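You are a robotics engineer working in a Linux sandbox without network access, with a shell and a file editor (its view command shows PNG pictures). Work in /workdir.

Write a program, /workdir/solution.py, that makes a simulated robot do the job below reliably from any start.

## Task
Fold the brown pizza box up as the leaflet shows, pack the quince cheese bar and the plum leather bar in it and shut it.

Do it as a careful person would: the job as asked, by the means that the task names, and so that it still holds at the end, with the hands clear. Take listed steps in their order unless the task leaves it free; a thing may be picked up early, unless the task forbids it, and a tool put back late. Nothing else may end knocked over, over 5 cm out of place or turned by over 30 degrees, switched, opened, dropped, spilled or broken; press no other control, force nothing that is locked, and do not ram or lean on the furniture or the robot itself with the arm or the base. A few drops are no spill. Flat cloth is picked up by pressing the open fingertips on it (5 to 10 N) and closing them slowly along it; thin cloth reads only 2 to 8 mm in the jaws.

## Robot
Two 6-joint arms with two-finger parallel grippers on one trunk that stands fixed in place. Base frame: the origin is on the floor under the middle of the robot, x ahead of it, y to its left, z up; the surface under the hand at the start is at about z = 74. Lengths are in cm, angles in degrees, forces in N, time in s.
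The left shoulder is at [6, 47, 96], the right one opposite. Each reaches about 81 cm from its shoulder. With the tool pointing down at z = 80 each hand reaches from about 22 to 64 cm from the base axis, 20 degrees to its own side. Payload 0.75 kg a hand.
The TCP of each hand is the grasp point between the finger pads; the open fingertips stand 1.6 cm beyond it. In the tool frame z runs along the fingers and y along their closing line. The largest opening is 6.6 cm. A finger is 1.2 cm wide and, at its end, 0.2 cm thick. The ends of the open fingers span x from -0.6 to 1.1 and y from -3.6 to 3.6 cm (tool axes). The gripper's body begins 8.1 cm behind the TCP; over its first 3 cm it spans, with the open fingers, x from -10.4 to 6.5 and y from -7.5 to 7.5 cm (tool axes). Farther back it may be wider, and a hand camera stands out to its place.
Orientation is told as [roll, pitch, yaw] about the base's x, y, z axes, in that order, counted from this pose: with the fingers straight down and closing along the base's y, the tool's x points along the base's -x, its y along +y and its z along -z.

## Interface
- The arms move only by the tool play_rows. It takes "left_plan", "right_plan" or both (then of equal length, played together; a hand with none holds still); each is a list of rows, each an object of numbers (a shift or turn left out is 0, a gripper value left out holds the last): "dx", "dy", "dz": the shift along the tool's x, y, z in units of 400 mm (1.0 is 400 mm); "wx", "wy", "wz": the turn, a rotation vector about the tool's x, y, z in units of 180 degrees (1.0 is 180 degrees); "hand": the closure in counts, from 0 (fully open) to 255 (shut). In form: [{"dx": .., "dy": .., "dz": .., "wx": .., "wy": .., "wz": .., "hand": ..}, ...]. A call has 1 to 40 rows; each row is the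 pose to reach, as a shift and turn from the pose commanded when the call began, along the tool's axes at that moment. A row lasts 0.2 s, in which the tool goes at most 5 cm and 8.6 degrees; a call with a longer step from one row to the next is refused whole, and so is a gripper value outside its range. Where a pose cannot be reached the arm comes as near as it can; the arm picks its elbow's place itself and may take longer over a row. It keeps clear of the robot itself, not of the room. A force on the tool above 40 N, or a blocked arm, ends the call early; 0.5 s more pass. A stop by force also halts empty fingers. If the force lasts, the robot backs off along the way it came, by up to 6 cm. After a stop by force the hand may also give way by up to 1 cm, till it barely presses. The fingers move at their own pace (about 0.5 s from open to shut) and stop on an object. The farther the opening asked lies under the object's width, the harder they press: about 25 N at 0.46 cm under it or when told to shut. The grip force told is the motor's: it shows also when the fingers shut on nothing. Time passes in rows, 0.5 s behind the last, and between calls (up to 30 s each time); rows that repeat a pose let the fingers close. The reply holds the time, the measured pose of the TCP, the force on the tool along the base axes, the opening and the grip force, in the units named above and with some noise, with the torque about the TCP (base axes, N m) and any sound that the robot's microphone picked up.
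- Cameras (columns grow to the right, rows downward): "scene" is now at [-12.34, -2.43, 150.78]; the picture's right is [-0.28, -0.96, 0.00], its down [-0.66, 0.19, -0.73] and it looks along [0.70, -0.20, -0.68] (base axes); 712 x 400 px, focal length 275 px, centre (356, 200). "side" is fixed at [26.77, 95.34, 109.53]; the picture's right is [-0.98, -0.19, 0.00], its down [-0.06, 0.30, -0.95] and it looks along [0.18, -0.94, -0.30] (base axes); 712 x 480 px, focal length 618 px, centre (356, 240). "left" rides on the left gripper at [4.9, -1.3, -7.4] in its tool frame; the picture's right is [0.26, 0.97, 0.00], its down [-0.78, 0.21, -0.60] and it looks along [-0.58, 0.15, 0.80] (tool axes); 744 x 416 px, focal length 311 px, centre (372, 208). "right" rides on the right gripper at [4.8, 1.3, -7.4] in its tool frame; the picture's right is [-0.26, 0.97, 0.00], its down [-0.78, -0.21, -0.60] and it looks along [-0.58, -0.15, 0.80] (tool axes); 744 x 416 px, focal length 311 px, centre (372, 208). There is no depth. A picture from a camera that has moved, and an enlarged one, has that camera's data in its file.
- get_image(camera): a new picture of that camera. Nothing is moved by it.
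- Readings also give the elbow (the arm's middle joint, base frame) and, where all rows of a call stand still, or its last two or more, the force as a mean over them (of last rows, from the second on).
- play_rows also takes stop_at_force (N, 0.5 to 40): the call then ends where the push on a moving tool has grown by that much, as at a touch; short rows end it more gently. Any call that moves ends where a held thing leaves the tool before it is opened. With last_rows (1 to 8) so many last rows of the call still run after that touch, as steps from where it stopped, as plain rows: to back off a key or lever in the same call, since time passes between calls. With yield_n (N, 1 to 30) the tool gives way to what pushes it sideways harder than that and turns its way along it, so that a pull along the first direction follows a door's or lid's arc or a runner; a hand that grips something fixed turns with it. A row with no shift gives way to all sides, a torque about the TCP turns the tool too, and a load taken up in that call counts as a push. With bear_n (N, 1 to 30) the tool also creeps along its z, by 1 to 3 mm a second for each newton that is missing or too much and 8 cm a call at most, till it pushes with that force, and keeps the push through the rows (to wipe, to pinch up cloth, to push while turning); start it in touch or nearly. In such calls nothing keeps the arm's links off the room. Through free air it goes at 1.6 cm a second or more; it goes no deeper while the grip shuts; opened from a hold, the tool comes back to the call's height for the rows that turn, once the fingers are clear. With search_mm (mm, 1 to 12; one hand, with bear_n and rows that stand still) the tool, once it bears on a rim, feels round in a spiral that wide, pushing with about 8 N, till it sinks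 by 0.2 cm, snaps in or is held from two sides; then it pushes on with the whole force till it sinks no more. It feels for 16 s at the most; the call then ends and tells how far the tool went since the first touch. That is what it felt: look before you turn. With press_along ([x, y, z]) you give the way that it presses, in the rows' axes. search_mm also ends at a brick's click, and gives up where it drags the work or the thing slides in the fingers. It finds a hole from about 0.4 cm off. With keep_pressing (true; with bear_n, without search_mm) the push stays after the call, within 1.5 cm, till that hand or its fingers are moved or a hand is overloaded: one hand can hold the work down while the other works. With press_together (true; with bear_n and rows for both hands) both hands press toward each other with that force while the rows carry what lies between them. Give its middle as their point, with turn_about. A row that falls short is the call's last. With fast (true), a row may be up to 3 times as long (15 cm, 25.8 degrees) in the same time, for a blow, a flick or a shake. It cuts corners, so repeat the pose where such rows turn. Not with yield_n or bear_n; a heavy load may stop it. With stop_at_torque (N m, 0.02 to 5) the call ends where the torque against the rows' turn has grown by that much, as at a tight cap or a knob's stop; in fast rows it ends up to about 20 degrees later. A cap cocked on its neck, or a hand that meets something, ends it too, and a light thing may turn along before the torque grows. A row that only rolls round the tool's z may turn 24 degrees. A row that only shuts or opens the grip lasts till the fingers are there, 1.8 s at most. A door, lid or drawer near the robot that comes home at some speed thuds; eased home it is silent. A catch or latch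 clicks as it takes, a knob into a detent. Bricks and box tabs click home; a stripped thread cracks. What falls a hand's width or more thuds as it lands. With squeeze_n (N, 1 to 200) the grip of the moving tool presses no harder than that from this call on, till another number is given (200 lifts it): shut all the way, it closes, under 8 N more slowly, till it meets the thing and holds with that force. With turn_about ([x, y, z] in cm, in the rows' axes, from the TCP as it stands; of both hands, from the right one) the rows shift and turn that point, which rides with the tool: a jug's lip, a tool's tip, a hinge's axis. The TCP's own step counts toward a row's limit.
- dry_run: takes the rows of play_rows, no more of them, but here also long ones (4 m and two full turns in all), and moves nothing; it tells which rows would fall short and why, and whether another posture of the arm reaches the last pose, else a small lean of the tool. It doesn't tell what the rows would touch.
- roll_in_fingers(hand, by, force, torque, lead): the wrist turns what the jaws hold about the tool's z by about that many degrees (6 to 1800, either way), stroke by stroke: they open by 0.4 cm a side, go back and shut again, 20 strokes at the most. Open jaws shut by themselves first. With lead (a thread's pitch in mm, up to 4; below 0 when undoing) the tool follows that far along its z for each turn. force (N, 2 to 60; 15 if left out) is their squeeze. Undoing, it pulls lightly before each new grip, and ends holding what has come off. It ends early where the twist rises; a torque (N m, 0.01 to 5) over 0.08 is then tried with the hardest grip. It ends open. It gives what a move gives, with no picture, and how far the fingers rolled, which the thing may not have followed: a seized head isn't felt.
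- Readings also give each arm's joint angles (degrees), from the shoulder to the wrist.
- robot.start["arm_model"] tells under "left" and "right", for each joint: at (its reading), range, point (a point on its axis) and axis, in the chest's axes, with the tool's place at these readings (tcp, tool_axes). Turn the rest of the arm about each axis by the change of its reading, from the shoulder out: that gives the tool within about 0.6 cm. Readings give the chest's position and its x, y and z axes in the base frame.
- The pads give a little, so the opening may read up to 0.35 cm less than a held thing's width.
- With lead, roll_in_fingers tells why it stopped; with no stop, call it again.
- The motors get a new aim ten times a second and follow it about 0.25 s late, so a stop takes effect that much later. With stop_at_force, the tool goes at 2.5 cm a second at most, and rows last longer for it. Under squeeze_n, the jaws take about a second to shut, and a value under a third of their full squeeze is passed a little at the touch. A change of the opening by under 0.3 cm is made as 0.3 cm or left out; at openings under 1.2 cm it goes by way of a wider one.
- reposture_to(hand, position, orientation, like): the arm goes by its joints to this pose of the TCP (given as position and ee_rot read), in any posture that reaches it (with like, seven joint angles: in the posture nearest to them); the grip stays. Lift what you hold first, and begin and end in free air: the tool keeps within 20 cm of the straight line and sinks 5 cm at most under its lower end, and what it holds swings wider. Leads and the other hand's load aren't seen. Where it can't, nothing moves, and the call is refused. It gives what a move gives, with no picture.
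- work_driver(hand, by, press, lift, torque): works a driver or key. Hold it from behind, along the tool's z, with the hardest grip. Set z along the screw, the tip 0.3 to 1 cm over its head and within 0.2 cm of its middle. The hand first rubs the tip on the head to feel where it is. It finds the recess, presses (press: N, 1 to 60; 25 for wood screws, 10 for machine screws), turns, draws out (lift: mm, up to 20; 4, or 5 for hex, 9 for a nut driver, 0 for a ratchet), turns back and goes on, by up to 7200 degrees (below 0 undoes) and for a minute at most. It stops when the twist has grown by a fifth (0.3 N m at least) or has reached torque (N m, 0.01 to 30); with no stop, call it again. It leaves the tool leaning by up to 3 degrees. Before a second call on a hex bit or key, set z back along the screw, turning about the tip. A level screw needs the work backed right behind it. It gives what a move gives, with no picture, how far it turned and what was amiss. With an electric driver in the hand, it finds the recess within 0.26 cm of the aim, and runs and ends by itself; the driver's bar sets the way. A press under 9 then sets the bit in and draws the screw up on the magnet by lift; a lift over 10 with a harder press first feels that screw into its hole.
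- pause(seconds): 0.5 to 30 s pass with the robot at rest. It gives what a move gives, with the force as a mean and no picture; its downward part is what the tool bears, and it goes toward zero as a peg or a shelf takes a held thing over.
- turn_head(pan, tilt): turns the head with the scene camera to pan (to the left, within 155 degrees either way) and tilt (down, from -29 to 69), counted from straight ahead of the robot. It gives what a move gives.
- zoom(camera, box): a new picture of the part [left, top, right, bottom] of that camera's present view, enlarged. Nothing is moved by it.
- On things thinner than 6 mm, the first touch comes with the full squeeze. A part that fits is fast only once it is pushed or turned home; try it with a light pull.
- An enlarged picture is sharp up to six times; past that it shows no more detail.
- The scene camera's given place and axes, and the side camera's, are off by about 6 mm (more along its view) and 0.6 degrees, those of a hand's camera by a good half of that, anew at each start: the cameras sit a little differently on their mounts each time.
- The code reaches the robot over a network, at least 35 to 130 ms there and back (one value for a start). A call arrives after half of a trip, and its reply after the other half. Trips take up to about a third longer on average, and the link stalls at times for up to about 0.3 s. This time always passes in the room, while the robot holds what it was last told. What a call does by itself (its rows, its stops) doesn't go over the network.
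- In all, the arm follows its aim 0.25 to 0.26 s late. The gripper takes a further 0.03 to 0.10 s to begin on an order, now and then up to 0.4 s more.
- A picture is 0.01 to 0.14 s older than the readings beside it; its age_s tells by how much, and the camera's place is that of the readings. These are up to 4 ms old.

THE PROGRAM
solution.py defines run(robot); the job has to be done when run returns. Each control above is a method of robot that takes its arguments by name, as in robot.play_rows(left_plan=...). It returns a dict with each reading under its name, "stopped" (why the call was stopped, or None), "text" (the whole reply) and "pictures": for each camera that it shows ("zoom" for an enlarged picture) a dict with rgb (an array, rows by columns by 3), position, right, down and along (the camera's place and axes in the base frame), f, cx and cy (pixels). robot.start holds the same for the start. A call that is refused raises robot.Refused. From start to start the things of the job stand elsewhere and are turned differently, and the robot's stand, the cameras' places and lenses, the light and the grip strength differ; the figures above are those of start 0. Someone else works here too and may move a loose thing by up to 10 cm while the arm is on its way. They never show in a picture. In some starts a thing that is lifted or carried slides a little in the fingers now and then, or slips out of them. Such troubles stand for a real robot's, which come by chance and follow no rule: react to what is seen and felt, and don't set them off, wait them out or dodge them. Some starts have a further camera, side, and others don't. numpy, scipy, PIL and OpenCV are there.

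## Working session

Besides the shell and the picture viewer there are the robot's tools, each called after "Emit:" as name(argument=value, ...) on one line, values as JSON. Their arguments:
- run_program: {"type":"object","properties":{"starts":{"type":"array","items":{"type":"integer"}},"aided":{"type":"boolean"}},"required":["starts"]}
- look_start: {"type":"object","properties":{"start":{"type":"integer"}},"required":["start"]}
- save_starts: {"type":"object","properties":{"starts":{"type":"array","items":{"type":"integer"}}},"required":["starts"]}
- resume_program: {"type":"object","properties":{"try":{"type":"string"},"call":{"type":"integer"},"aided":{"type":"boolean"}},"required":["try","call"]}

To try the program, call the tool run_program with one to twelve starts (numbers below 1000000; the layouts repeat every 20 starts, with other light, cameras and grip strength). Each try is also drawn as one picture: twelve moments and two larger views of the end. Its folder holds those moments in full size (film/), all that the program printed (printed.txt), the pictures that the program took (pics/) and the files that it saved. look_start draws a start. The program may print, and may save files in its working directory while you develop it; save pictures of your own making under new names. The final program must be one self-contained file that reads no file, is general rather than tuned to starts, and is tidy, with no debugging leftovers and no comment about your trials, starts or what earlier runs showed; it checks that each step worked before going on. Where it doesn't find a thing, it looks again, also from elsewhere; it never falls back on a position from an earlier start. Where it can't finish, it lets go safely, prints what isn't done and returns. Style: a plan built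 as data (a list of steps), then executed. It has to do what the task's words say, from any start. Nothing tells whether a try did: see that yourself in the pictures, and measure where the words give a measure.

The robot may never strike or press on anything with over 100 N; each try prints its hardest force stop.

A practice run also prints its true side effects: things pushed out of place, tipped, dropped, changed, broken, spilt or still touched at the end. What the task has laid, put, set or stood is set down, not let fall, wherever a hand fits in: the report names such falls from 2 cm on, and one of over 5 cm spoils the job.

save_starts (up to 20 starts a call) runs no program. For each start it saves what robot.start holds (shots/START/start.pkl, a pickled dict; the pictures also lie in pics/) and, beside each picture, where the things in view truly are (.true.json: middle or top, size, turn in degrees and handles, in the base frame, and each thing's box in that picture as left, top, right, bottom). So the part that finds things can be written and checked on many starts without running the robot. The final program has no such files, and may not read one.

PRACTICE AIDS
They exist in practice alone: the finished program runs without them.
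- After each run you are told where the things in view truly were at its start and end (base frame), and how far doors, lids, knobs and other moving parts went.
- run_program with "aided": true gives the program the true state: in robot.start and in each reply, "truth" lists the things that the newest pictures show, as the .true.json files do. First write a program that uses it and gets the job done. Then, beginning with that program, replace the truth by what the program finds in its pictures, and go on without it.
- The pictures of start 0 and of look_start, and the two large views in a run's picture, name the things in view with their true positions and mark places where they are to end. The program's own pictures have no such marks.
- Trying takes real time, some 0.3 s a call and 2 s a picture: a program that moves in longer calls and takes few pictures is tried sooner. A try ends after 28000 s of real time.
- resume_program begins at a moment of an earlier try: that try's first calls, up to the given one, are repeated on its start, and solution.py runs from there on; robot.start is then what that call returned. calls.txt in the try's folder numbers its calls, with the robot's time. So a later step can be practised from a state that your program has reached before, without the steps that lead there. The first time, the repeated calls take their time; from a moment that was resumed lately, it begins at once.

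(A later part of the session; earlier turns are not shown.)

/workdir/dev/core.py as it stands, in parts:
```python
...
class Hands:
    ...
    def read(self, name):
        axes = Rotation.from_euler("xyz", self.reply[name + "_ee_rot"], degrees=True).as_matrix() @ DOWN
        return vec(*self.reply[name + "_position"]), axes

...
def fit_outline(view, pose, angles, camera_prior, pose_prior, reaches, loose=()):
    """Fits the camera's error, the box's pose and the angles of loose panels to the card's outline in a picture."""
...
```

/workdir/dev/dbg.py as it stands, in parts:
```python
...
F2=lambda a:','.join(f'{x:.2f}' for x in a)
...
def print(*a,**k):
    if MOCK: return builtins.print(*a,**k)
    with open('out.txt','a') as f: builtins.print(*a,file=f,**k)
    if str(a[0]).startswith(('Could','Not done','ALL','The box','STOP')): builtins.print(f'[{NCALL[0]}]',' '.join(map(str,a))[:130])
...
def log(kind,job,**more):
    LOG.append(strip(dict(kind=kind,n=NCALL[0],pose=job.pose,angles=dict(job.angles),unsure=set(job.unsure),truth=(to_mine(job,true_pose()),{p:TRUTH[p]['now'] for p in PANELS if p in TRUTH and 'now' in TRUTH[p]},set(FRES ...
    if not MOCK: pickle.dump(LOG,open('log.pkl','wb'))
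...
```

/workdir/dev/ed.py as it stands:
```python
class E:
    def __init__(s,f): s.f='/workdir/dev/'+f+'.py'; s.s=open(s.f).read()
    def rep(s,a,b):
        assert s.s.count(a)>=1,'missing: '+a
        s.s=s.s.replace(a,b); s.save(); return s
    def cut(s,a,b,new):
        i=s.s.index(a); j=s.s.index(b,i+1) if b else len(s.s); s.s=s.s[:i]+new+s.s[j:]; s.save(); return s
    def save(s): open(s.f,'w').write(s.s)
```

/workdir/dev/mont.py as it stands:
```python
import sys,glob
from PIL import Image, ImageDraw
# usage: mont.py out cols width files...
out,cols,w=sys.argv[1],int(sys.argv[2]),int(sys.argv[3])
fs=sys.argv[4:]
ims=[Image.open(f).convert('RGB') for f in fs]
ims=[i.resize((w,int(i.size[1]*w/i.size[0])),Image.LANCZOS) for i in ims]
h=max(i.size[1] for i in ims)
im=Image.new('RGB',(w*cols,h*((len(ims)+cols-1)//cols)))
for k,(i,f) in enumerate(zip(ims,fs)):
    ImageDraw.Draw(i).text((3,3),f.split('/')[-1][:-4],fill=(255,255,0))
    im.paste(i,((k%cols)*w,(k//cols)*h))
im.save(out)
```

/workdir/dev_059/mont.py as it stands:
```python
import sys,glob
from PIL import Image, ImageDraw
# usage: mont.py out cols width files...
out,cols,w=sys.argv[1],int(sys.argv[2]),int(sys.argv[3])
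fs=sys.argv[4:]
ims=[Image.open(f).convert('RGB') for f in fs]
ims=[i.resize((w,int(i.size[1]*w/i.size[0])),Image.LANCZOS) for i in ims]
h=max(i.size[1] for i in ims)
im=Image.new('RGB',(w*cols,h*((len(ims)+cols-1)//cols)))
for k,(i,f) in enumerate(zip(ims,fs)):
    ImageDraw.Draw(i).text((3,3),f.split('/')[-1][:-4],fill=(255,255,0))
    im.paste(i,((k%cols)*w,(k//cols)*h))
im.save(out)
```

Emit:
run_program(starts=[3,7,10,2], aided=true)

```text
start 3: the program ran to its end; ended at 706 s after 375 calls; force stops 0; side effects: none; picture: runs/061_start3/film.png
truly, at the start (base frame, cm): brown pizza box middle [32.0, 10.5, 74.1], turned -17.0 degrees; quince cheese bar middle [27.5, -15.1, 74.8], turned -73.0 degrees; brown pizza box inside top [32.0, 10.7, 74.3], turned -17.0 degrees; plum leather bar middle [37.1, -25.4, 74.8], turned -176.0 degrees; brown pizza box back wall middle [35.4, 21.6, 74.1], turned to -0.0 degrees (shut 90.0, open 0.0); brown pizza box right side middle [42.6, 7.3, 74.1], turned to -0.0 degrees (shut 90.0, open 0.0); brown pizza box left side middle [21.4, 13.7, 74.1], turned to -0.0 degrees (shut 90.0, open 0.0); brown pizza box right back ear middle [45.8, 18.0, 74.1], turned to 0.0 degrees (shut 90.0, open 0.0); brown pizza box left back ear middle [24.7, 24.5, 74.1], turned to 0.0 degrees (shut 90.0, open 0.0); brown pizza box front wall middle [28.6, -0.6, 74.1], turned to -0.0 degrees (shut 90.0, open 0.0); brown pizza box right front ear middle [39.2, -3.5, 74.1], turned to -0.0 degrees (shut 90.0, open 0.0); brown pizza box inner wall middle [26.7, -6.7, 74.1], turned to -0.0 degrees (shut 90.0, open 0.0); brown pizza box wall top middle [27.6, -3.7, 74.1], turned to -0.0 degrees (shut 90.0, open 0.0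); brown pizza box left front ear middle [18.1, 3.0, 74.1], turned to -0.0 degrees (shut 90.0, open 0.0); brown pizza box lid middle [38.6, 32.1, 74.1], turned to 0.0 degrees (shut 90.0, open 0.0); pizza box leaflet middle [61.9, 8.3, 87.3], turned -87.0 degrees
truly, at the end (base frame, cm): brown pizza box middle [35.7, -0.2, 74.2], turned 2.0 degrees; quince cheese bar middle [48.0, -35.7, 74.8], turned -1.0 degrees; brown pizza box inside top [35.7, 0.0, 74.3], turned 2.0 degrees; plum leather bar middle [36.0, -33.0, 74.8], turned -88.0 degrees; brown pizza box lid flap middle [34.7, 33.0, 74.2], turned to 0.4 degrees (shut 90.0, open 0.0); brown pizza box lid middle [35.0, 22.4, 74.1], turned to 0.0 degrees (shut 90.0, open 0.0); brown pizza box left lid wing middle [25.0, 22.5, 74.2], turned to 0.7 degrees (shut 90.0, open 0.0); brown pizza box right lid wing middle [45.0, 23.1, 74.2], turned to 0.7 degrees (shut 90.0, open 0.0); brown pizza box inner wall middle [36.3, -18.2, 74.2], turned to 0.1 degrees (shut 90.0, open 0.0); brown pizza box wall top middle [36.2, -15.0, 74.2], turned to -0.1 degrees (shut 90.0, open 0.0); brown pizza box left front ear middle [27.2, -11.7, 77.0], turned to -9.9 degrees (shut 90.0, open 0.0); brown pizza box front wall middle [36.1, -11.8, 74.2], turned to 0.0 degrees (shut 90.0, open 0.0); brown pizza box back wall middle [35.4, 11.4, 74.1], turned to 0.0 degrees (shut 90.0, open 0.0); brown pizza box left back ear middle [30.0, 7.8, 77.3], turned to 92.0 degrees (shut 90.0, open 0.0); brown pizza box right back ear middle [46.2, 11.4, 75.3], turned to 0.6 degrees (shut 90.0, open 0.0); brown pizza box right front ear middle [46.9, -11.1, 75.3], turned to 0.4 degrees (shut 90.0, open 0.0)
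truly, parts that move: brown pizza box back wall turns from 90 (shut) to 0 (open) degrees: -0 at the start, -0.5 to 2.1 on the way, 0 at the end; brown pizza box right side turns from 90 (shut) to 0 (open) degrees: -0 at the start, -0 to 76.5 on the way, 23.3 at the end; brown pizza box left side turns from 90 (shut) to 0 (open) degrees: -0 at the start, -0 to 148 on the way, 84.8 at the end; brown pizza box right back ear turns from 90 (shut) to 0 (open) degrees: 0 at the start, -2.5 to 0.7 on the way, 0.6 at the end; brown pizza box left back ear turns from 90 (shut) to 0 (open) degrees: 0 at the start, -22.6 to 172 on the way, 92 at the end; brown pizza box front wall turns from 90 (shut) to 0 (open) degrees: -0 at the start, -3.6 to 0.6 on the way, 0 at the end; brown pizza box right front ear turns from 90 (shut) to 0 (open) degrees: -0 at the start, -0 to 0.6 on the way, 0.4 at the end; brown pizza box inner wall turns from 90 (shut) to 0 (open) degrees: -0 at the start, -0.3 to 0.5 on the way, 0.1 at the end
[59] Could not move the bars out of the way at this go: the plum leather bar is not between the fingers
[375] Not done: turn the back ears in; lift the end of the inner wall; turn the front ears in; roll the front wall over the ears and loc

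start 7: the program ran to its end; ended at 187 s after 143 calls; force stops 0; side effects: none; picture: runs/061_start7/film.png
truly, at the start (base frame, cm): brown pizza box middle [40.4, -0.6, 74.1], turned -13.0 degrees; quince cheese bar middle [22.9, -22.2, 74.8], turned 150.0 degrees; brown pizza box inside top [40.5, -0.4, 74.3], turned -13.0 degrees; plum leather bar middle [46.5, -25.1, 74.8], turned -68.0 degrees; brown pizza box inner wall middle [36.5, -18.2, 74.1], turned to -0.0 degrees (shut 90.0, open 0.0); brown pizza box left side middle [29.6, 1.8, 74.1], turned to -0.0 degrees (shut 90.0, open 0.0); brown pizza box left back ear middle [32.1, 12.8, 74.1], turned to 0.0 degrees (shut 90.0, open 0.0); brown pizza box wall top middle [37.2, -15.0, 74.1], turned to -0.0 degrees (shut 90.0, open 0.0); brown pizza box back wall middle [43.0, 10.7, 74.1], turned to -0.0 degrees (shut 90.0, open 0.0); brown pizza box front wall middle [37.9, -11.9, 74.1], turned to -0.0 degrees (shut 90.0, open 0.0); brown pizza box right front ear middle [48.7, -14.0, 74.1], turned to -0.0 degrees (shut 90.0, open 0.0); brown pizza box left front ear middle [27.2, -9.1, 74.1], turned to -0.0 degrees (shut 90.0, open 0.0); brown pizza box right side middle [51.2, -3.0, 74.1], turned to -0.0 degrees (shut 90.0, open 0.0); brown pizza box left lid wing middle [35.8, 24.0, 74.1], turned to 0.0 degrees (shut 90.0, open 0.0); brown pizza box right back ear middle [53.7, 7.9, 74.1], turned to 0.0 degrees (shut 90.0, open 0.0); brown pizza box lid middle [45.4, 21.5, 74.1], turned to 0.0 degrees (shut 90.0, open 0.0)
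truly, at the end (base frame, cm): brown pizza box middle [40.4, -0.6, 74.1], turned -13.0 degrees; quince cheese bar middle [22.9, -22.2, 74.8], turned 150.0 degrees; brown pizza box inside top [40.5, -0.4, 74.3], turned -13.0 degrees; plum leather bar middle [44.5, -32.6, 74.8], turned -92.0 degrees; brown pizza box left lid wing middle [35.8, 24.0, 74.1], turned to 0.0 degrees (shut 90.0, open 0.0); brown pizza box lid flap middle [47.8, 31.8, 74.1], turned to 0.0 degrees (shut 90.0, open 0.0); brown pizza box inner wall middle [36.5, -18.2, 74.1], turned to -0.0 degrees (shut 90.0, open 0.0); brown pizza box lid middle [45.4, 21.5, 74.1], turned to 0.0 degrees (shut 90.0, open 0.0); brown pizza box wall top middle [37.2, -15.0, 74.1], turned to -0.0 degrees (shut 90.0, open 0.0); brown pizza box left back ear middle [32.1, 12.8, 74.1], turned to 0.0 degrees (shut 90.0, open 0.0); brown pizza box front wall middle [37.9, -11.9, 74.1], turned to -0.0 degrees (shut 90.0, open 0.0); brown pizza box left front ear middle [27.2, -9.1, 74.1], turned to -0.0 degrees (shut 90.0, open 0.0); brown pizza box right front ear middle [48.7, -14.0, 74.1], turned to -0.0 degrees (shut 90.0, open 0.0); brown pizza box back wall middle [43.0, 10.7, 74.1], turned to -0.0 degrees (shut 90.0, open 0.0); brown pizza box right lid wing middle [55.2, 19.6, 74.1], turned to 0.0 degrees (shut 90.0, open 0.0); brown pizza box left side middle [29.6, 1.8, 74.1], turned to -0.0 degrees (shut 90.0, open 0.0)
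truly, parts that move: brown pizza box inner wall turns from 90 (shut) to 0 (open) degrees: -0 at the start, -0 to -0 on the way, -0 at the end; brown pizza box left side turns from 90 (shut) to 0 (open) degrees: -0 at the start, -0 to -0 on the way, -0 at the end; brown pizza box left back ear turns from 90 (shut) to 0 (open) degrees: 0 at the start, 0 to 0 on the way, 0 at the end; brown pizza box wall top turns from 90 (shut) to 0 (open) degrees: -0 at the start, -0 to -0 on the way, -0 at the end; brown pizza box back wall turns from 90 (shut) to 0 (open) degrees: -0 at the start, -0 to -0 on the way, -0 at the end; brown pizza box front wall turns from 90 (shut) to 0 (open) degrees: -0 at the start, -0 to -0 on the way, -0 at the end; brown pizza box right front ear turns from 90 (shut) to 0 (open) degrees: -0 at the start, -0 to -0 on the way, -0 at the end; brown pizza box left front ear turns from 90 (shut) to 0 (open) degrees: -0 at the start, -0 to -0 on the way, -0 at the end
[75] Could not move the bars out of the way at this go: a hand fell short of its place
[91] Could not move the bars out of the way at this go: a hand fell short of its place
[107] Could not move the bars out of the way at this go: a hand fell short of its place
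[122] Could not move the bars out of the way at this go: a hand fell short of its place
[138] Could not move the bars out of the way at this go: a hand fell short of its place
[143] Not done: fold the far side up; fold the near side up; turn the back ears in; lift the end of the inner wall; turn the front ears

start 10: the program ran to its end; ended at 713 s after 398 calls; force stops 1, the hardest at 40 N; side effects: none; picture: runs/061_start10/film.png
truly, at the start (base frame, cm): brown pizza box middle [31.9, 11.3, 74.1], turned -7.0 degrees; quince cheese bar middle [26.0, -18.7, 74.8], turned 66.0 degrees; brown pizza box inside top [31.9, 11.5, 74.3], turned -7.0 degrees; plum leather bar middle [56.8, -10.6, 74.8], turned 22.0 degrees; brown pizza box back wall middle [33.4, 22.8, 74.1], turned to -0.0 degrees (shut 90.0, open 0.0); brown pizza box right back ear middle [44.3, 21.1, 74.1], turned to 0.0 degrees (shut 90.0, open 0.0); brown pizza box lid middle [34.8, 33.8, 74.1], turned to 0.0 degrees (shut 90.0, open 0.0); brown pizza box right side middle [42.8, 9.9, 74.1], turned to -0.0 degrees (shut 90.0, open 0.0); brown pizza box left back ear middle [22.4, 23.9, 74.1], turned to 0.0 degrees (shut 90.0, open 0.0); brown pizza box right lid wing middle [44.7, 32.8, 74.1], turned to 0.0 degrees (shut 90.0, open 0.0); brown pizza box left side middle [20.9, 12.7, 74.1], turned to -0.0 degrees (shut 90.0, open 0.0); brown pizza box left lid wing middle [24.9, 35.4, 74.1], turned to 0.0 degrees (shut 90.0, open 0.0); brown pizza box front wall middle [30.4, -0.2, 74.1], turned to -0.0 degrees (shut 90.0, open 0.0); brown pizza box right front ear middle [41.4, -1.3, 74.1], turned to -0.0 degrees (shut 90.0, open 0.0); brown pizza box lid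 flap middle [36.1, 44.2, 74.1], turned to 0.0 degrees (shut 90.0, open 0.0); brown pizza box wall top middle [30.0, -3.4, 74.1], turned to -0.0 degrees (shut 90.0, open 0.0)
truly, at the end (base frame, cm): brown pizza box middle [35.9, 0.3, 74.2], turned 1.0 degrees; quince cheese bar middle [31.8, -32.6, 74.8], turned 90.0 degrees; brown pizza box inside top [35.9, 0.4, 74.3], turned 1.0 degrees; plum leather bar middle [56.8, -10.6, 74.8], turned 22.0 degrees; brown pizza box lid flap middle [35.6, 33.5, 74.2], turned to 0.3 degrees (shut 90.0, open 0.0); brown pizza box left lid wing middle [25.7, 23.1, 74.2], turned to 0.4 degrees (shut 90.0, open 0.0); brown pizza box lid middle [35.7, 22.9, 74.1], turned to -0.0 degrees (shut 90.0, open 0.0); brown pizza box inner wall middle [36.1, -17.7, 74.9], turned to 13.9 degrees (shut 90.0, open 0.0); brown pizza box right lid wing middle [45.6, 23.3, 74.2], turned to 0.1 degrees (shut 90.0, open 0.0); brown pizza box wall top middle [36.1, -14.5, 74.2], turned to 0.0 degrees (shut 90.0, open 0.0); brown pizza box back wall middle [35.8, 11.8, 74.1], turned to -0.0 degrees (shut 90.0, open 0.0); brown pizza box left back ear middle [30.3, 8.4, 77.3], turned to 92.3 degrees (shut 90.0, open 0.0); brown pizza box front wall middle [36.0, -11.3, 74.2], turned to 0.3 degrees (shut 90.0, open 0.0); brown pizza box left front ear middle [30.5, -8.0, 77.3], turned to 92.4 degrees (shut 90.0, open 0.0); brown pizza box right back ear middle [41.2, 8.5, 77.2], turned to 92.1 degrees (shut 90.0, open 0.0); brown pizza box right front ear middle [41.3, -7.9, 77.2], turned to 91.9 degrees (shut 90.0, open 0.0)
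truly, parts that move: brown pizza box back wall turns from 90 (shut) to 0 (open) degrees: -0 at the start, -1.2 to 2 on the way, -0 at the end; brown pizza box right back ear turns from 90 (shut) to 0 (open) degrees: 0 at the start, -33.7 to 172 on the way, 92.1 at the end; brown pizza box lid turns from 90 (shut) to 0 (open) degrees: 0 at the start, -0.1 to 2.1 on the way, -0 at the end; brown pizza box right side turns from 90 (shut) to 0 (open) degrees: -0 at the start, -0 to 151.1 on the way, 87.5 at the end; brown pizza box left back ear turns from 90 (shut) to 0 (open) degrees: 0 at the start, -14.8 to 172 on the way, 92.3 at the end; brown pizza box right lid wing turns from 90 (shut) to 0 (open) degrees: 0 at the start, 0 to 0.1 on the way, 0.1 at the end; brown pizza box left side turns from 90 (shut) to 0 (open) degrees: -0 at the start, -0 to 141.9 on the way, 84 at the end; brown pizza box left lid wing turns from 90 (shut) to 0 (open) degrees: 0 at the start, 0 to 0.4 on the way, 0.4 at the end
[392] Could not roll the front wall over the ears and lock its tabs at this go: stopped in row 4 (right hand): the force on the tool pas
[398] Not done: roll the front wall over the ears and lock its tabs; fold the back wall up; fold the near wing; fold the far wing; fold

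start 2: the program ran to its end; ended at 757 s after 400 calls; force stops 1, the hardest at 40 N; side effects: none; picture: runs/061_start2/film.png
truly, at the start (base frame, cm): brown pizza box middle [43.5, 22.1, 74.1], turned 16.0 degrees; quince cheese bar middle [33.9, -9.5, 74.8], turned -86.0 degrees; brown pizza box inside top [43.4, 22.2, 74.3], turned 16.0 degrees; plum leather bar middle [47.1, -7.2, 74.8], turned 124.0 degrees; brown pizza box left side middle [32.8, 19.1, 74.1], turned to -0.0 degrees (shut 90.0, open 0.0); brown pizza box left back ear middle [29.8, 29.9, 74.1], turned to 0.0 degrees (shut 90.0, open 0.0); brown pizza box back wall middle [40.3, 33.2, 74.1], turned to -0.0 degrees (shut 90.0, open 0.0); brown pizza box left front ear middle [35.9, 8.2, 74.1], turned to -0.0 degrees (shut 90.0, open 0.0); brown pizza box front wall middle [46.6, 10.9, 74.1], turned to -0.0 degrees (shut 90.0, open 0.0); brown pizza box left lid wing middle [27.7, 41.5, 74.1], turned to 0.0 degrees (shut 90.0, open 0.0); brown pizza box right side middle [54.1, 25.1, 74.1], turned to -0.0 degrees (shut 90.0, open 0.0); brown pizza box inner wall middle [48.3, 4.7, 74.1], turned to -0.0 degrees (shut 90.0, open 0.0); brown pizza box lid middle [37.4, 43.9, 74.1], turned to 0.0 degrees (shut 90.0, open 0.0); brown pizza box right back ear middle [51.1, 35.9, 74.1], turned to 0.0 degrees (shut 90.0, open 0.0); brown pizza box wall top middle [47.5, 7.8, 74.1], turned to -0.0 degrees (shut 90.0, open 0.0); brown pizza box right front ear middle [57.2, 14.2, 74.1], turned to -0.0 degrees (shut 90.0, open 0.0)
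truly, at the end (base frame, cm): brown pizza box middle [36.3, 0.0, 74.2], turned 3.0 degrees; quince cheese bar middle [34.0, -32.9, 74.8], turned -90.0 degrees; brown pizza box inside top [36.3, 0.2, 74.3], turned 3.0 degrees; plum leather bar middle [56.3, -21.0, 74.8], turned 180.0 degrees; brown pizza box lid flap middle [34.8, 33.2, 74.2], turned to 0.3 degrees (shut 90.0, open 0.0); brown pizza box left lid wing middle [25.3, 22.5, 74.2], turned to 0.4 degrees (shut 90.0, open 0.0); brown pizza box lid middle [35.3, 22.6, 74.2], turned to -0.0 degrees (shut 90.0, open 0.0); brown pizza box inner wall middle [37.1, -17.9, 74.9], turned to 15.0 degrees (shut 90.0, open 0.0); brown pizza box right lid wing middle [45.2, 23.4, 74.2], turned to 0.1 degrees (shut 90.0, open 0.0); brown pizza box wall top middle [37.0, -14.8, 74.2], turned to 0.0 degrees (shut 90.0, open 0.0); brown pizza box front wall middle [36.8, -11.5, 74.2], turned to 0.3 degrees (shut 90.0, open 0.0); brown pizza box left front ear middle [31.2, -8.4, 77.3], turned to 92.5 degrees (shut 90.0, open 0.0); brown pizza box back wall middle [35.8, 11.6, 74.2], turned to 0.0 degrees (shut 90.0, open 0.0); brown pizza box left back ear middle [30.5, 8.0, 77.3], turned to 91.7 degrees (shut 90.0, open 0.0); brown pizza box right back ear middle [41.3, 8.5, 77.2], turned to 92.3 degrees (shut 90.0, open 0.0); brown pizza box right front ear middle [42.0, -7.9, 77.2], turned to 92.2 degrees (shut 90.0, open 0.0)
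truly, parts that move: brown pizza box left side turns from 90 (shut) to 0 (open) degrees: -0 at the start, -0 to 147.9 on the way, 84.9 at the end; brown pizza box left back ear turns from 90 (shut) to 0 (open) degrees: 0 at the start, -22.1 to 172 on the way, 91.7 at the end; brown pizza box back wall turns from 90 (shut) to 0 (open) degrees: -0 at the start, -1.9 to 0.7 on the way, 0 at the end; brown pizza box left front ear turns from 90 (shut) to 0 (open) degrees: -0 at the start, -22 to 172 on the way, 92.5 at the end; brown pizza box front wall turns from 90 (shut) to 0 (open) degrees: -0 at the start, -3.1 to 0.7 on the way, 0.3 at the end; brown pizza box left lid wing turns from 90 (shut) to 0 (open) degrees: 0 at the start, 0 to 0.4 on the way, 0.4 at the end; brown pizza box right side turns from 90 (shut) to 0 (open) degrees: -0 at the start, -0 to 150.5 on the way, 87.5 at the end; brown pizza box inner wall turns from 90 (shut) to 0 (open) degrees: -0 at the start, -0.3 to 40 on the way, 15 at the end
[394] Could not roll the front wall over the ears and lock its tabs at this go: stopped in row 1 (right hand): the force on the tool pas
[400] Not done: roll the front wall over the ears and lock its tabs; fold the back wall up; fold the near wing; fold the far wing; fold
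```

```bash
cd /workdir; cat > dev/o.sh <<'EOF'
#!/bin/sh
# o.sh try from to : compact log
awk -v a=$2 -v b=$3 'match($0,/\[[0-9]+\]/){n=substr($0,RSTART+1,RLENGTH-2)+0} n>=a&&n<=b' /workdir/runs/$1/out.txt | grep -v '^    [lr] ' | sed -e 's/stopped in row/row/' -e 's/  */ /g' -e "${4:-}" | cut -c1-${W:-150}
EOF
for s in 3 7 10 2; do grep '  cal' runs/061_start$s/out.txt; grep '  bar' runs/061_start$s/out.txt | head -3; done; sh dev/o.sh 061_start3 55 62; sh dev/o.sh 061_start7 70 76; sh dev/o.sh 061_start3 90 215
```

```text
  cal 19 pose [ 31.85  10.39 -16.98] [ 31.97  10.5  -17.03] rms [0.11 0.09 0.08 0.17 0.19 0.18] -0.4,-0.2,-0.0,1.0,0.8,1.1 -1.2,-0.6,0.3,3.2,1.0,0.6
  bar p 36.8,-25.8,-87.0 0.85 scene 37.0,-25.6,-84.0 true 37.0,-25.5,-266.0
  bar p 36.4,-26.0,-90.0 0.85 scene 37.0,-25.6,-90.0 true 36.7,-25.7,-267.0
  bar q 27.6,-15.0,18.0 0.84 scene 27.4,-15.2,18.0 true 27.4,-15.2,-163.0
  cal 20 pose [ 40.14  -1.16 -13.57] [ 40.43  -0.6  -12.7 ] rms [0.12 0.11 0.06 0.19 0.21 0.16] 1.0,0.6,-0.6,-0.6,-0.9,-1.4 -1.7,-0.7,1.1,2.1,2.0,-2.9
  bar p 46.4,-25.8,24.0 0.78 scene 46.2,-25.6,21.0 true 45.8,-25.8,-158.9
  bar q 21.6,-23.0,60.0 0.74 scene 22.2,-22.8,60.0 true 22.3,-22.5,59.1
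  bar q 21.6,-23.2,60.0 0.56 scene 21.6,-23.0,60.0 true 22.3,-22.5,59.1
  cal 18 pose [31.67 10.87 -6.98] [31.89 11.32 -7.34] rms [0.16 0.14 0.14 0.35 0.25 0.25] -0.4,-0.5,-0.5,2.4,0.0,-0.5 1.1,-0.1,0.4,-3.6,0.0,-2.0
  bar q 26.2,-19.4,-24.0 0.79 scene 26.2,-19.2,-24.0 true 26.0,-19.2,-23.6
  cal 20 pose [43.34 22.   15.46] [43.48 22.07 15.66] rms [0.13 0.14 0.09 0.17 0.24 0.21] 0.5,0.3,-0.4,-1.9,1.3,0.6 -0.3,0.0,-0.1,-0.0,1.3,-5.0
  bar p 47.6,-6.8,33.0 0.76 scene 47.0,-7.2,36.0 true 46.9,-7.3,33.8
  bar q 34.0,-9.6,3.0 0.85 scene 33.8,-9.6,3.0 true 33.6,-9.5,-176.2
 [57] carry r:e -0.1,-0.1,-0.1 F 3,1,4 o4.58 | @32.0,10.5 -17 t0
 [58] TEXT row 3 (right hand): the held thing left
 [59] carry r:e -0.1,-0.2,-0.2 F 2,0,-8 o1.73 | @32.0,10.5 -17 t0
Could not move the bars out of the way at this go: the plum leather bar is not between the fingers
 [75] TEXT None right hand out of reach, approached as far as the arm can: row 2 (row 2: the arm would meet the robot's body; short by 0.7 cm and 0.0 
Could not move the bars out of the way at this go: a hand fell short of its place
 [94] dragged l:e -0.4,-0.3,0.1 F 7,-0,-0 o6.6 r:e 0.6,-0.7,-0.0 F 5,10,1 o6.6 | @32.4,3.1 -1 t0
 [103] dragged l:e -0.4,-0.1,0.1 F 9,0,-2 o6.6 r:e -0.0,-0.2,-0.0 F -10,-2,15 o6.6 | @32.7,2.1 3 t0
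 [116] bite l:e 0.1,0.3,-0.0 F -4,0,10 o5.13 | @32.4,2.7 1 t0
 [117] fold l:e 0.2,0.4,0.0 F 4,-2,16 o5.13 | FaS=56 @32.8,2.3 4 t0
== [121] fold the far side up t=188 | FaS=26 @32.1,2.8 0 t0
 [130] bite l:e 0.1,0.1,0.0 F 11,-12,2 o5.41 | FaS=26 @31.9,2.8 0 t0
 [131] fold l:e 0.2,0.4,0.0 F 2,-2,17 o4.9 | FaS=74 @31.6,2.9 1 t0
== [134] fold the far side up t=211 | FaS=34 @31.0,3.4 -2 t0
 [139] dragged l:e -0.3,-0.0,0.1 F 8,-0,1 o6.6 r:e -0.1,-0.1,-0.1 F -11,-4,13 o6.6 | FaS=34 @32.4,2.3 3 t0
 [152] bite l:e 0.3,0.1,0.0 F 10,-10,-1 o5.36 | FaS=31 @31.8,2.3 3 t0
 [154] fold l:e 1.6,0.4,1.5 F 4,3,28 o4.07 | FaS=76 @31.2,2.3 4 t0
== [157] fold the far side up t=260 | FaS=43 @30.8,2.2 4 t0
 [166] bite l:e 0.2,-0.0,0.0 F 8,-11,2 o5.5 | @31.1,2.4 4 t0
 [168] fold l:e 0.6,0.4,0.1 F 6,-6,14 o2.14 | FaS=15 @31.2,2.5 4 t0
== [171] fold the far side up t=287 | FaS=15 @30.6,2.5 4 t0
 [176] dragged l:e -0.1,0.1,0.0 F -15,7,21 o6.58 r:e 0.0,-0.1,-0.1 F -13,-6,14 o6.6 | FaS=15 @33.0,2.1 5 t0
 [190] crushed 12 a173 l:e -1.8,0.1,-1.6 F 1,-3,4 o0.0 | FaS=15 @33.1,2.1 5 t0
== [195] fold the near side up t=332 | FaS=15 @33.1,2.1 4 t0
 [200] dragged l:e 0.2,0.3,0.0 F -8,10,15 o6.6 r:e -0.2,-0.0,-0.0 F -12,0,18 o6.6 | FaS=15 @37.9,-2.3 7 t0
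 [213] bite r:e -0.4,-0.1,0.0 F -1,0,15 o5.15 | FaS=16 @37.9,-2.5 7 t0
 [214] fold r:e -0.3,-0.1,-0.1 F -12,-3,24 o5.11 | FaS=16 NFE=-3 NS=55 @37.8,-2.5 8 t0
```

```bash
cd /workdir; sh dev/o.sh 061_start10 70 400 's/TEXT.*left.*//' | grep -v '^ *\[[0-9]*\] *$' | grep -v 'bite\|dragged'; sh dev/o.sh 061_start2 380 400
```

```text
 [108] fold l:e 0.2,0.4,-0.1 F 2,-1,18 o5.12 | FBE=-3 FaS=56 @33.2,3.3 5 t0
== [112] fold the far side up t=151 | FaS=26 @32.5,3.7 1 t0
 [122] fold l:e 0.4,0.5,-0.1 F 4,-2,15 o4.86 | FaS=75 @32.2,3.9 1 t0
== [125] fold the far side up t=175 | FaS=35 @31.5,4.2 -2 t0
 [148] fold l:e 0.2,0.5,-0.1 F 4,1,15 o0.94 | FaS=118 @31.9,2.6 4 t0
== [151] fold the far side up t=221 | FaS=65 @31.6,2.5 4 t0
 [162] fold l:e 0.5,0.3,0.0 F 6,-4,14 o2.24 | FaS=134 @31.4,2.7 4 t0
== [165] fold the far side up t=248 | FaS=76 @30.9,2.6 4 t0
 [188] crushed 21 a152 l:e -0.2,-0.0,-0.1 F 15,-4,23 o0.0 | FBE=-34 FFE=-34 FaS=151 @33.1,2.3 5 t0
== [193] fold the near side up t=296 | FBE=-16 FFE=-16 FaS=87 @33.0,2.3 5 t0
 [212] fold r:e -0.3,-0.1,-0.1 F -8,-1,21 o5.11 | FBE=-16 FFE=-16 FaS=86 NFE=-3 NS=54 @38.3,-2.2 8 t0
== [216] fold the near side up t=342 | FBE=-16 FFE=-16 FaS=86 NS=24 @38.1,-3.6 18 t0
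 [236] fold r:e -0.3,-0.5,-0.2 F -11,-5,22 o4.97 | FBE=-16 FFE=-16 FaS=86 NS=74 @38.7,-2.4 9 t0
== [239] fold the near side up t=384 | FBE=-16 FFE=-16 FaS=86 NS=36 @39.8,-2.9 6 t0
 [248] fold r:e -0.4,-0.4,-0.1 F -8,-4,22 o0.88 | FBE=-16 FFE=-16 FaS=86 NS=128 @39.7,-3.0 6 t0
== [251] fold the near side up t=413 | FBE=-16 FFE=-16 FaS=86 NS=70 @40.5,-2.7 7 t0
 [262] fold r:e -0.6,-0.3,0.1 F -4,-1,21 o2.63 | FBE=-16 FFE=-16 FaS=86 NBE=-15 NFE=-15 NS=142 @40.3,-2.9 6 t0
== [265] turn the back ears in t=446 | FBE=-16 FFE=-16 FaS=86 NS=84 @41.1,-2.8 7 t0
 [286] twisted l:e 0.1,0.3,-0.1 F -10,19,6 o0.21 | FBE=-16 FFE=-16 FaS=85 NBE=149 NS=92 @35.9,0.2 1 t0
 [293] twisted l:e -0.0,0.0,0.1 F -13,16,2 o0.2 | FBE=150 FFE=-16 FaS=90 NBE=77 NS=84 @35.9,0.2 1 t0
== [298] turn the back ears in t=515 | FBE=78 FFE=-16 FaS=87 NBE=77 NS=84 @36.0,0.2 1 t0
 [308] clamped l:e 0.2,0.2,-0.0 F 5,-7,-1 o0.7 | FBE=78 FFE=-16 FaS=87 NBE=172 NS=92 @35.9,0.2 1 t0
 [318] clamped l:e 0.1,0.2,0.1 F -13,12,5 o0.68 | FBE=172 FFE=-16 FaS=89 NBE=92 NS=84 @35.9,0.1 1 t0
== [323] lift the end of the inner wall t=561 | FBE=92 FFE=-16 FaS=87 NBE=92 NS=84 @35.9,0.1 1 t0
 [332] fold r:e 0.2,-0.1,0.1 F -5,-13,20 o5.51 | FBE=92 FFE=-16 FaS=87 IW=38 NBE=92 NS=84 WT=7 @35.9,0.0 1 t0
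== [335] turn the front ears in t=590 | FBE=92 FFE=-16 FaS=87 IW=14 NBE=92 NS=84 @35.9,0.2 1 t0
 [347] twisted r:e -0.1,-0.0,0.1 F -6,-10,3 o0.21 | FBE=92 FFE=-16 FaS=87 IW=14 NBE=92 NFE=149 NS=89 @35.9,0.1 1 t0
 [355] twisted r:e -0.1,0.0,0.1 F -14,-13,2 o0.2 | FBE=92 FFE=150 FaS=91 IW=14 NBE=92 NFE=77 NS=84 @35.9,0.1 1 t0
== [360] turn the front ears in t=643 | FBE=92 FFE=78 FaS=88 IW=14 NBE=92 NFE=77 NS=84 @35.9,0.1 1 t0
 [372] clamped r:e 0.3,-0.1,0.1 F 6,7,0 o0.69 | FBE=92 FFE=78 FaS=88 IW=14 NBE=92 NFE=172 NS=91 @36.1,0.1 1 t0
 [380] clamped r:e -0.0,-0.4,-0.2 F -10,-9,5 o0.62 | FBE=92 FFE=172 FaS=91 IW=14 NBE=92 NFE=92 NS=84 @36.1,0.1 1 t0
== [385] roll the front wall over the ears and lock its tabs t=690 | FBE=92 FFE=92 FaS=88 IW=14 NBE=92 NFE=92 NS=84 @36.0,0.1 1 t0
 [392] TEXT row 4 (right hand): the force on the tool passed its limit at 40 N (the readings are from
Could not roll the front wall over the ears and lock its tabs at this go: row 4 (right hand): the force on the tool passed its limit at 40 N (the read
Not done: roll the front wall over the ears and lock its tabs; fold the back wall up; fold the near wing; fold the far wing; fold the flap; pack the q
 [381] clamped r:e -0.0,-0.1,-0.0 F -9,-7,4 o0.68 | FBE=92 FFE=172 FaS=88 IW=15 NBE=92 NFE=92 NS=85 @36.4,-0.1 3 t0
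== [386] roll the front wall over the ears and lock its tabs t=734 | FBE=92 FFE=92 FaS=88 IW=15 NBE=92 NFE=92 NS=85 @36.4,-0.1 3 t0
 [394] TEXT row 1 (right hand): the force on the tool passed its limit at 40 N (the readings are from
Could not roll the front wall over the ears and lock its tabs at this go: row 1 (right hand): the force on the tool passed its limit at 40 N (the read
Not done: roll the front wall over the ears and lock its tabs; fold the back wall up; fold the near wing; fold the far wing; fold the flap; pack the q
```

```bash
cd /workdir; cat > dev/ld.py <<'EOF'
import pickle,sys,glob,time
exec(open('/workdir/dev/core.py').read()); exec(open('/workdir/dev/see.py').read())
np.set_printoptions(precision=2,suppress=True,linewidth=200)
F1=lambda a:','.join(f'{x:.1f}' for x in a); F2=lambda a:','.join(f'{x:.2f}' for x in a)
def load(run,kind):
    out=[]
    for e in pickle.load(open(f'/workdir/runs/{run}/log.pkl','rb')):
        if e['kind']==kind:
            if 'view' in e:
                f=glob.glob(f"/workdir/runs/{run}/pics/*{e['n']:03d}_*.png")
                f=[g for g in f if int(g.split('/')[-1].split('_')[0])==e['n']]
                if not f: continue
                e['view']['rgb']=cv2.imread(f[0])[...,::-1].copy(); e['file']=f[0]
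            out.append(e)
    return out
EOF
cat > dev/t_hand.py <<'EOF'
exec(open('/workdir/dev/ld.py').read())
for run in sys.argv[1:]:
    print(run)
    for e in load(run,'hand'):
        pose,ang,fresh=e['truth']; A=dict(e['angles'],**ang)
        x,info,n=fit_outline(e['view'],pose,A,[0.02,0.02,0.5,0.2,0.2,0.05],(0.8,0.8,0.6),(25,12,6,4,4))
        sd=np.sqrt(np.diag(np.linalg.inv(info)))
        print(' ',e['n'],e['name'][0],n,'xy',F2(x[6:8]),'z',F2(x[2:3]),'yaw',F1(x[8:]),'tilt',F1(x[3:5]),'sd',F2(sd[[6,7,2]]))
EOF
python3 dev/t_hand.py 061_start3 061_start10 061_start2
```

```text
061_start3
  128 l 0 xy 0.00,0.00 z 0.00 yaw 0.0 tilt 0.0,0.0 sd 0.80,0.80,0.50
061_start10
  244 r 9 xy 0.92,0.13 z 0.04 yaw 0.2 tilt -0.0,0.0 sd 0.16,0.78,0.22
  316 l 1 xy -0.62,-0.02 z -0.27 yaw 0.1 tilt 0.0,-0.0 sd 0.47,0.80,0.41
061_start2
  210 r 0 xy 0.00,0.00 z 0.00 yaw 0.0 tilt 0.0,0.0 sd 0.80,0.80,0.50
  244 r 2 xy -0.61,-0.44 z -0.20 yaw -0.1 tilt 0.0,-0.0 sd 0.21,0.42,0.43
  322 r 4 xy 0.62,0.08 z 0.30 yaw 0.1 tilt 0.0,0.0 sd 0.50,0.08,0.40
  372 r 4 xy 0.07,-0.36 z 0.56 yaw -0.0 tilt 0.1,0.0 sd 0.43,0.72,0.22
```

```bash
cd /workdir; ls runs/061_start3/pics | grep png | tr '\n' ' '; python3 - <<'EOF'
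exec(open('/workdir/dev/ld.py').read())
print([(e['kind'][0],e['n']) for e in pickle.load(open('/workdir/runs/061_start3/log.pkl','rb'))])
EOF
head -c 600 runs/061_start3/calls.txt; du -sh runs/061*
```

```text
000_left.png 000_right.png 000_scene.png 000_side.png 004_scene.png 005_zoom.png 008_left.png 010_left.png 012_left.png 014_left.png 017_left.png 019_left.png 021_left.png 023_left.png 026_left.png 028_left.png 034_right.png 036_right.png 038_right.png 041_right.png 043_right.png 045_right.png 048_right.png 050_right.png 052_right.png 055_right.png 059_zoom.png 060_scene.png 061_zoom.png 066_right.png 075_zoom.png 076_scene.png 081_right.png 090_zoom.png 091_scene.png 096_right.png 106_zoom.png 107_scene.png 118_zoom.png 128_zoom.png 136_left.png 145_zoom.png 153_left.png 160_zoom.png 170_zoom.png 178_left.png 187_zoom.png 194_left.png 202_zoom.png 212_zoom.png 221_left.png 229_zoom.png 239_zoom.png 246_right.png 254_zoom.png 264_zoom.png 271_right.png 278_zoom.png 285_right.png 293_zoom.png 304_zoom.png 308_right.png 316_zoom.png 324_right.png 333_zoom.png 342_zoom.png 350_left.png 357_left.png 365_zoom.png 374_left.png 382_left.png 389_zoom.png 398_left.png 405_zoom.png 415_left.png 422_zoom.png [('c', 49), ('l', 52), ('l', 63), ('l', 75), ('l', 88), ('l', 98), ('l', 107), ('h', 114), ('l', 121), ('h', 128), ('l', 134), ('l', 143), ('h', 150), ('l', 157), ('h', 164), ('l', 171), ('l', 180), ('h', 188), ('l', 195), ('l', 204), ('h', 211), ('l', 218), ('l', 227), ('h', 234), ('l', 240), ('h', 247), ('l', 254), ('l', 264), ('h', 268), ('l', 275), ('h', 283), ('l', 291), ('l', 300), ('h', 307), ('h', 314), ('l', 321), ('h', 330), ('h', 337), ('l', 344), ('h', 352), ('l', 359), ('h', 368), ('l', 375)]
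1 1.7 s reposture_to
2 3.2 s reposture_to
3 4.5 s turn_head
4 4.6 s get_image
5 5.0 s zoom
6 11.3 s play_rows
7 11.4 s get_image
8 12.8 s play_rows
9 12.9 s get_image
10 14.5 s play_rows
11 14.6 s get_image
12 15.9 s play_rows
13 16.0 s get_image
14 17.2 s play_rows
15 17.3 s get_image
16 18.5 s play_rows
17 18.6 s get_image
18 20.2 s play_rows
19 20.2 s get_image
20 21.6 s play_rows
21 21.7 s get_image
22 23.0 s play_rows
23 23.1 s get_image
24 25.1 s play_rows
25 25.2 s get_image
26 26.4 s play_rows
27 29.2 s play_rows
28 34.8 s play_rows
29 34.9 s get_image
30 37.4 s play_rows
31 37.5 s get30M	runs/061_start10
33M	runs/061_start2
36M	runs/061_start3
24M	runs/061_start7
```

```bash
cd /workdir; python3 - <<'EOF'
import sys; sys.path.insert(0,'/workdir/dev')
from ed import E
E('ld').cut("def load(",None,'''def load(run,kind):
    out=[]; d=f'/workdir/runs/{run}'; L=pickle.load(open(d+'/log.pkl','rb'))
    calls=[int(l.split()[0]) for l in open(d+'/calls.txt') if l.split()[-1] in('get_image','zoom')]
    files=sorted([f for f in glob.glob(d+'/pics/*.png') if not f.split('/')[-1].startswith('000')],key=lambda f:int(f.split('/')[-1].split('_')[0]))
    F=dict(zip(calls[::-1],files[::-1]))
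    for e in L:
        if e['kind']==kind:
            e['run']=run
            if 'view' in e:
                if e['n'] not in F: continue
                e['view']['rgb']=cv2.imread(F[e['n']])[...,::-1].copy(); e['file']=F[e['n']]
            out.append(e)
    return out
''')
EOF
python3 dev/t_hand.py 061_start3 061_start10 061_start2 | cut -c1-80
```

```text
061_start3
  114 l 112 xy 0.06,0.23 z 0.01 yaw -0.0 tilt 0.1,-0.0 sd 0.04,0.04,0.10
  128 l 139 xy 0.06,-0.11 z 0.11 yaw -0.1 tilt -0.0,0.0 sd 0.05,0.17,0.09
  150 l 138 xy 0.04,-0.15 z 0.11 yaw -0.1 tilt -0.0,0.0 sd 0.05,0.17,0.09
  164 l 43 xy 0.14,-1.42 z 0.34 yaw 0.1 tilt 0.0,-0.1 sd 0.10,0.33,0.12
  188 l 27 xy 0.06,0.22 z -0.07 yaw 0.0 tilt 0.0,-0.0 sd 0.07,0.27,0.14
  211 r 54 xy -0.19,-0.08 z 0.13 yaw 0.1 tilt -0.0,-0.0 sd 0.08,0.06,0.06
  234 r 67 xy -0.16,-0.18 z 0.17 yaw 0.1 tilt -0.0,-0.0 sd 0.07,0.07,0.07
  247 r 62 xy -0.18,-0.17 z 0.16 yaw 0.1 tilt -0.0,0.0 sd 0.07,0.07,0.08
  268 r 25 xy -0.16,-0.28 z 0.25 yaw 0.1 tilt -0.0,-0.0 sd 0.10,0.12,0.10
  283 r 29 xy -0.09,0.04 z 0.06 yaw 0.2 tilt -0.0,-0.0 sd 0.09,0.47,0.40
  307 l 91 xy 0.04,0.08 z -0.05 yaw 0.1 tilt 0.1,-0.1 sd 0.06,0.07,0.10
  314 l 183 xy -0.02,0.22 z -0.09 yaw -0.1 tilt 0.0,0.0 sd 0.06,0.05,0.10
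  330 l 124 xy 0.05,-0.05 z 0.03 yaw -0.0 tilt 0.0,0.0 sd 0.04,0.19,0.13
  337 l 181 xy -0.01,0.23 z -0.11 yaw -0.0 tilt 0.0,-0.0 sd 0.06,0.05,0.11
  352 l 180 xy -0.02,0.22 z -0.08 yaw 0.0 tilt 0.0,-0.0 sd 0.06,0.05,0.10
  368 l 185 xy -0.02,0.23 z -0.03 yaw -0.1 tilt 0.0,0.0 sd 0.06,0.05,0.10
061_start10
  83 l 113 xy 0.18,0.12 z 0.09 yaw 0.0 tilt 0.1,-0.1 sd 0.04,0.03,0.10
  94 l 105 xy 0.23,0.16 z 0.06 yaw 0.0 tilt 0.1,-0.1 sd 0.04,0.03,0.10
  105 l 104 xy 0.16,0.18 z 0.02 yaw 0.0 tilt 0.0,-0.0 sd 0.05,0.06,0.12
  119 l 138 xy 0.11,-0.32 z 0.27 yaw -0.1 tilt -0.0,0.0 sd 0.05,0.18,0.10
  142 l 128 xy 0.08,-0.40 z 0.28 yaw -0.2 tilt -0.0,-0.0 sd 0.06,0.18,0.09
  158 l 64 xy 0.14,-0.37 z 0.27 yaw 0.0 tilt -0.0,-0.0 sd 0.09,0.27,0.10
  183 l 9 xy 0.02,0.09 z 0.07 yaw 0.0 tilt -0.0,0.0 sd 0.40,0.56,0.31
  209 r 57 xy -0.46,0.07 z 0.20 yaw 0.5 tilt -0.1,-0.1 sd 0.07,0.05,0.05
  233 r 62 xy -0.37,-0.04 z 0.22 yaw 0.5 tilt -0.0,-0.0 sd 0.06,0.07,0.07
  244 r 57 xy -0.32,-0.04 z 0.21 yaw 0.4 tilt -0.0,0.0 sd 0.07,0.07,0.07
  258 r 21 xy -0.35,-0.18 z 0.28 yaw 0.4 tilt -0.0,-0.0 sd 0.10,0.12,0.10
  284 l 81 xy 0.19,0.06 z 0.00 yaw 0.2 tilt 0.1,-0.2 sd 0.06,0.09,0.12
  291 l 101 xy 0.08,0.14 z 0.12 yaw -0.3 tilt 0.0,0.0 sd 0.05,0.04,0.06
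  306 l 121 xy 0.22,0.04 z -0.05 yaw 0.0 tilt 0.2,-0.1 sd 0.04,0.04,0.06
  316 l 76 xy 0.16,-0.13 z -0.02 yaw -0.2 tilt -0.0,-0.1 sd 0.04,0.05,0.05
  329 r 56 xy -0.22,0.06 z 0.04 yaw 0.3 tilt 0.0,-0.0 sd 0.09,0.04,0.09
  345 r 54 xy -0.01,0.14 z -0.03 yaw -0.4 tilt -0.0,-0.1 sd 0.07,0.08,0.06
  353 r 62 xy -0.01,-0.05 z 0.06 yaw -0.1 tilt 0.2,-0.1 sd 0.05,0.06,0.06
  370 r 129 xy -0.19,0.19 z -0.02 yaw 0.3 tilt 0.1,0.0 sd 0.04,0.04,0.06
  378 r 81 xy -0.12,0.24 z -0.15 yaw 0.3 tilt -0.1,-0.1 sd 0.06,0.06,0.06
061_start2
  105 l 113 xy -0.07,0.24 z -0.01 yaw -0.1 tilt 0.0,-0.1 sd 0.05,0.03,0.10
  119 l 136 xy 0.02,-0.17 z 0.11 yaw -0.1 tilt 0.0,-0.0 sd 0.06,0.18,0.10
  131 l 131 xy 0.01,-0.25 z 0.08 yaw -0.1 tilt 0.0,-0.0 sd 0.06,0.18,0.09
  145 l 65 xy 0.05,-0.41 z 0.09 yaw -0.1 tilt 0.0,0.0 sd 0.09,0.25,0.09
  169 l 27 xy 0.07,0.08 z -0.04 yaw -0.1 tilt -0.0,-0.0 sd 0.04,0.29,0.17
  196 r 54 xy -0.32,0.15 z 0.17 yaw 0.6 tilt -0.1,-0.1 sd 0.08,0.06,0.07
  210 r 65 xy -0.26,0.08 z 0.14 yaw 0.6 tilt -0.0,-0.0 sd 0.07,0.07,0.07
  222 r 58 xy -0.22,0.06 z 0.12 yaw 0.4 tilt -0.0,0.0 sd 0.07,0.07,0.07
  244 r 25 xy -0.21,0.01 z 0.15 yaw 0.3 tilt -0.0,-0.0 sd 0.10,0.11,0.10
  258 r 27 xy -0.07,0.13 z 0.09 yaw 0.2 tilt -0.0,-0.0 sd 0.09,0.48,0.40
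  282 l 85 xy -0.01,-0.15 z -0.06 yaw 0.1 tilt 0.1,-0.1 sd 0.06,0.08,0.10
  290 l 152 xy 0.01,0.25 z 0.03 yaw -0.1 tilt 0.0,-0.0 sd 0.04,0.04,0.05
  304 l 135 xy -0.04,-0.19 z -0.08 yaw -0.1 tilt 0.1,-0.1 sd 0.04,0.04,0.06
  311 l 73 xy -0.04,-0.08 z -0.01 yaw -0.2 tilt -0.1,0.1 sd 0.04,0.05,0.05
  322 r 62 xy -0.04,0.05 z 0.04 yaw 0.1 tilt -0.0,-0.0 sd 0.09,0.04,0.09
  333 r 64 xy -0.03,0.06 z 0.00 yaw 0.2 tilt -0.0,-0.0 sd 0.09,0.04,0.09
  348 r 55 xy 0.01,0.02 z 0.15 yaw -0.1 tilt 0.0,-0.1 sd 0.08,0.10,0.12
  355 r 93 xy 0.02,-0.06 z -0.07 yaw -0.1 tilt -0.1,0.1 sd 0.04,0.05,0.06
  372 r 136 xy -0.07,0.30 z 0.01 yaw 0.3 tilt -0.1,-0.1 sd 0.04,0.04,0.06
  379 r 76 xy -0.13,0.16 z -0.18 yaw 0.5 tilt -0.0,0.1 sd 0.05,0.06,0.06
```

```bash
cd /workdir; python3 - <<'EOF'
exec(open('/workdir/dev/ld.py').read())
for k in('look','hand'):
  for e in load('061_start3',k):
    if 140<e['n']<200: print(k,e['n'],e['file'][-14:],e['angles']['far side'],e['truth'][1].get('far side'),'far side' in e['truth'][2],e['truth'][1].get('far back ear'))
EOF
p=runs/061_start3/pics; python3 dev/mont.py tmp/a.png 3 560 $p/170_zoom.png $p/178_left.png $p/187_zoom.png $p/194_left.png $p/202_zoom.png $p/422_zoom.png
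```

```text
look 143 s/170_zoom.png 40.0 34.3 False -0.3
look 157 s/187_zoom.png 64.0 43.4 False -0.3
look 171 s/202_zoom.png 78 15.0 False -0.0
look 180 s/212_zoom.png 78 15.0 False -0.0
look 195 s/229_zoom.png 86 15.2 False -0.0
hand 150 s/178_left.png 64.0 28.8 True -0.3
hand 164 s/194_left.png 78 17.2 True -0.3
hand 188 s/221_left.png 86 15.2 True -0.0
```

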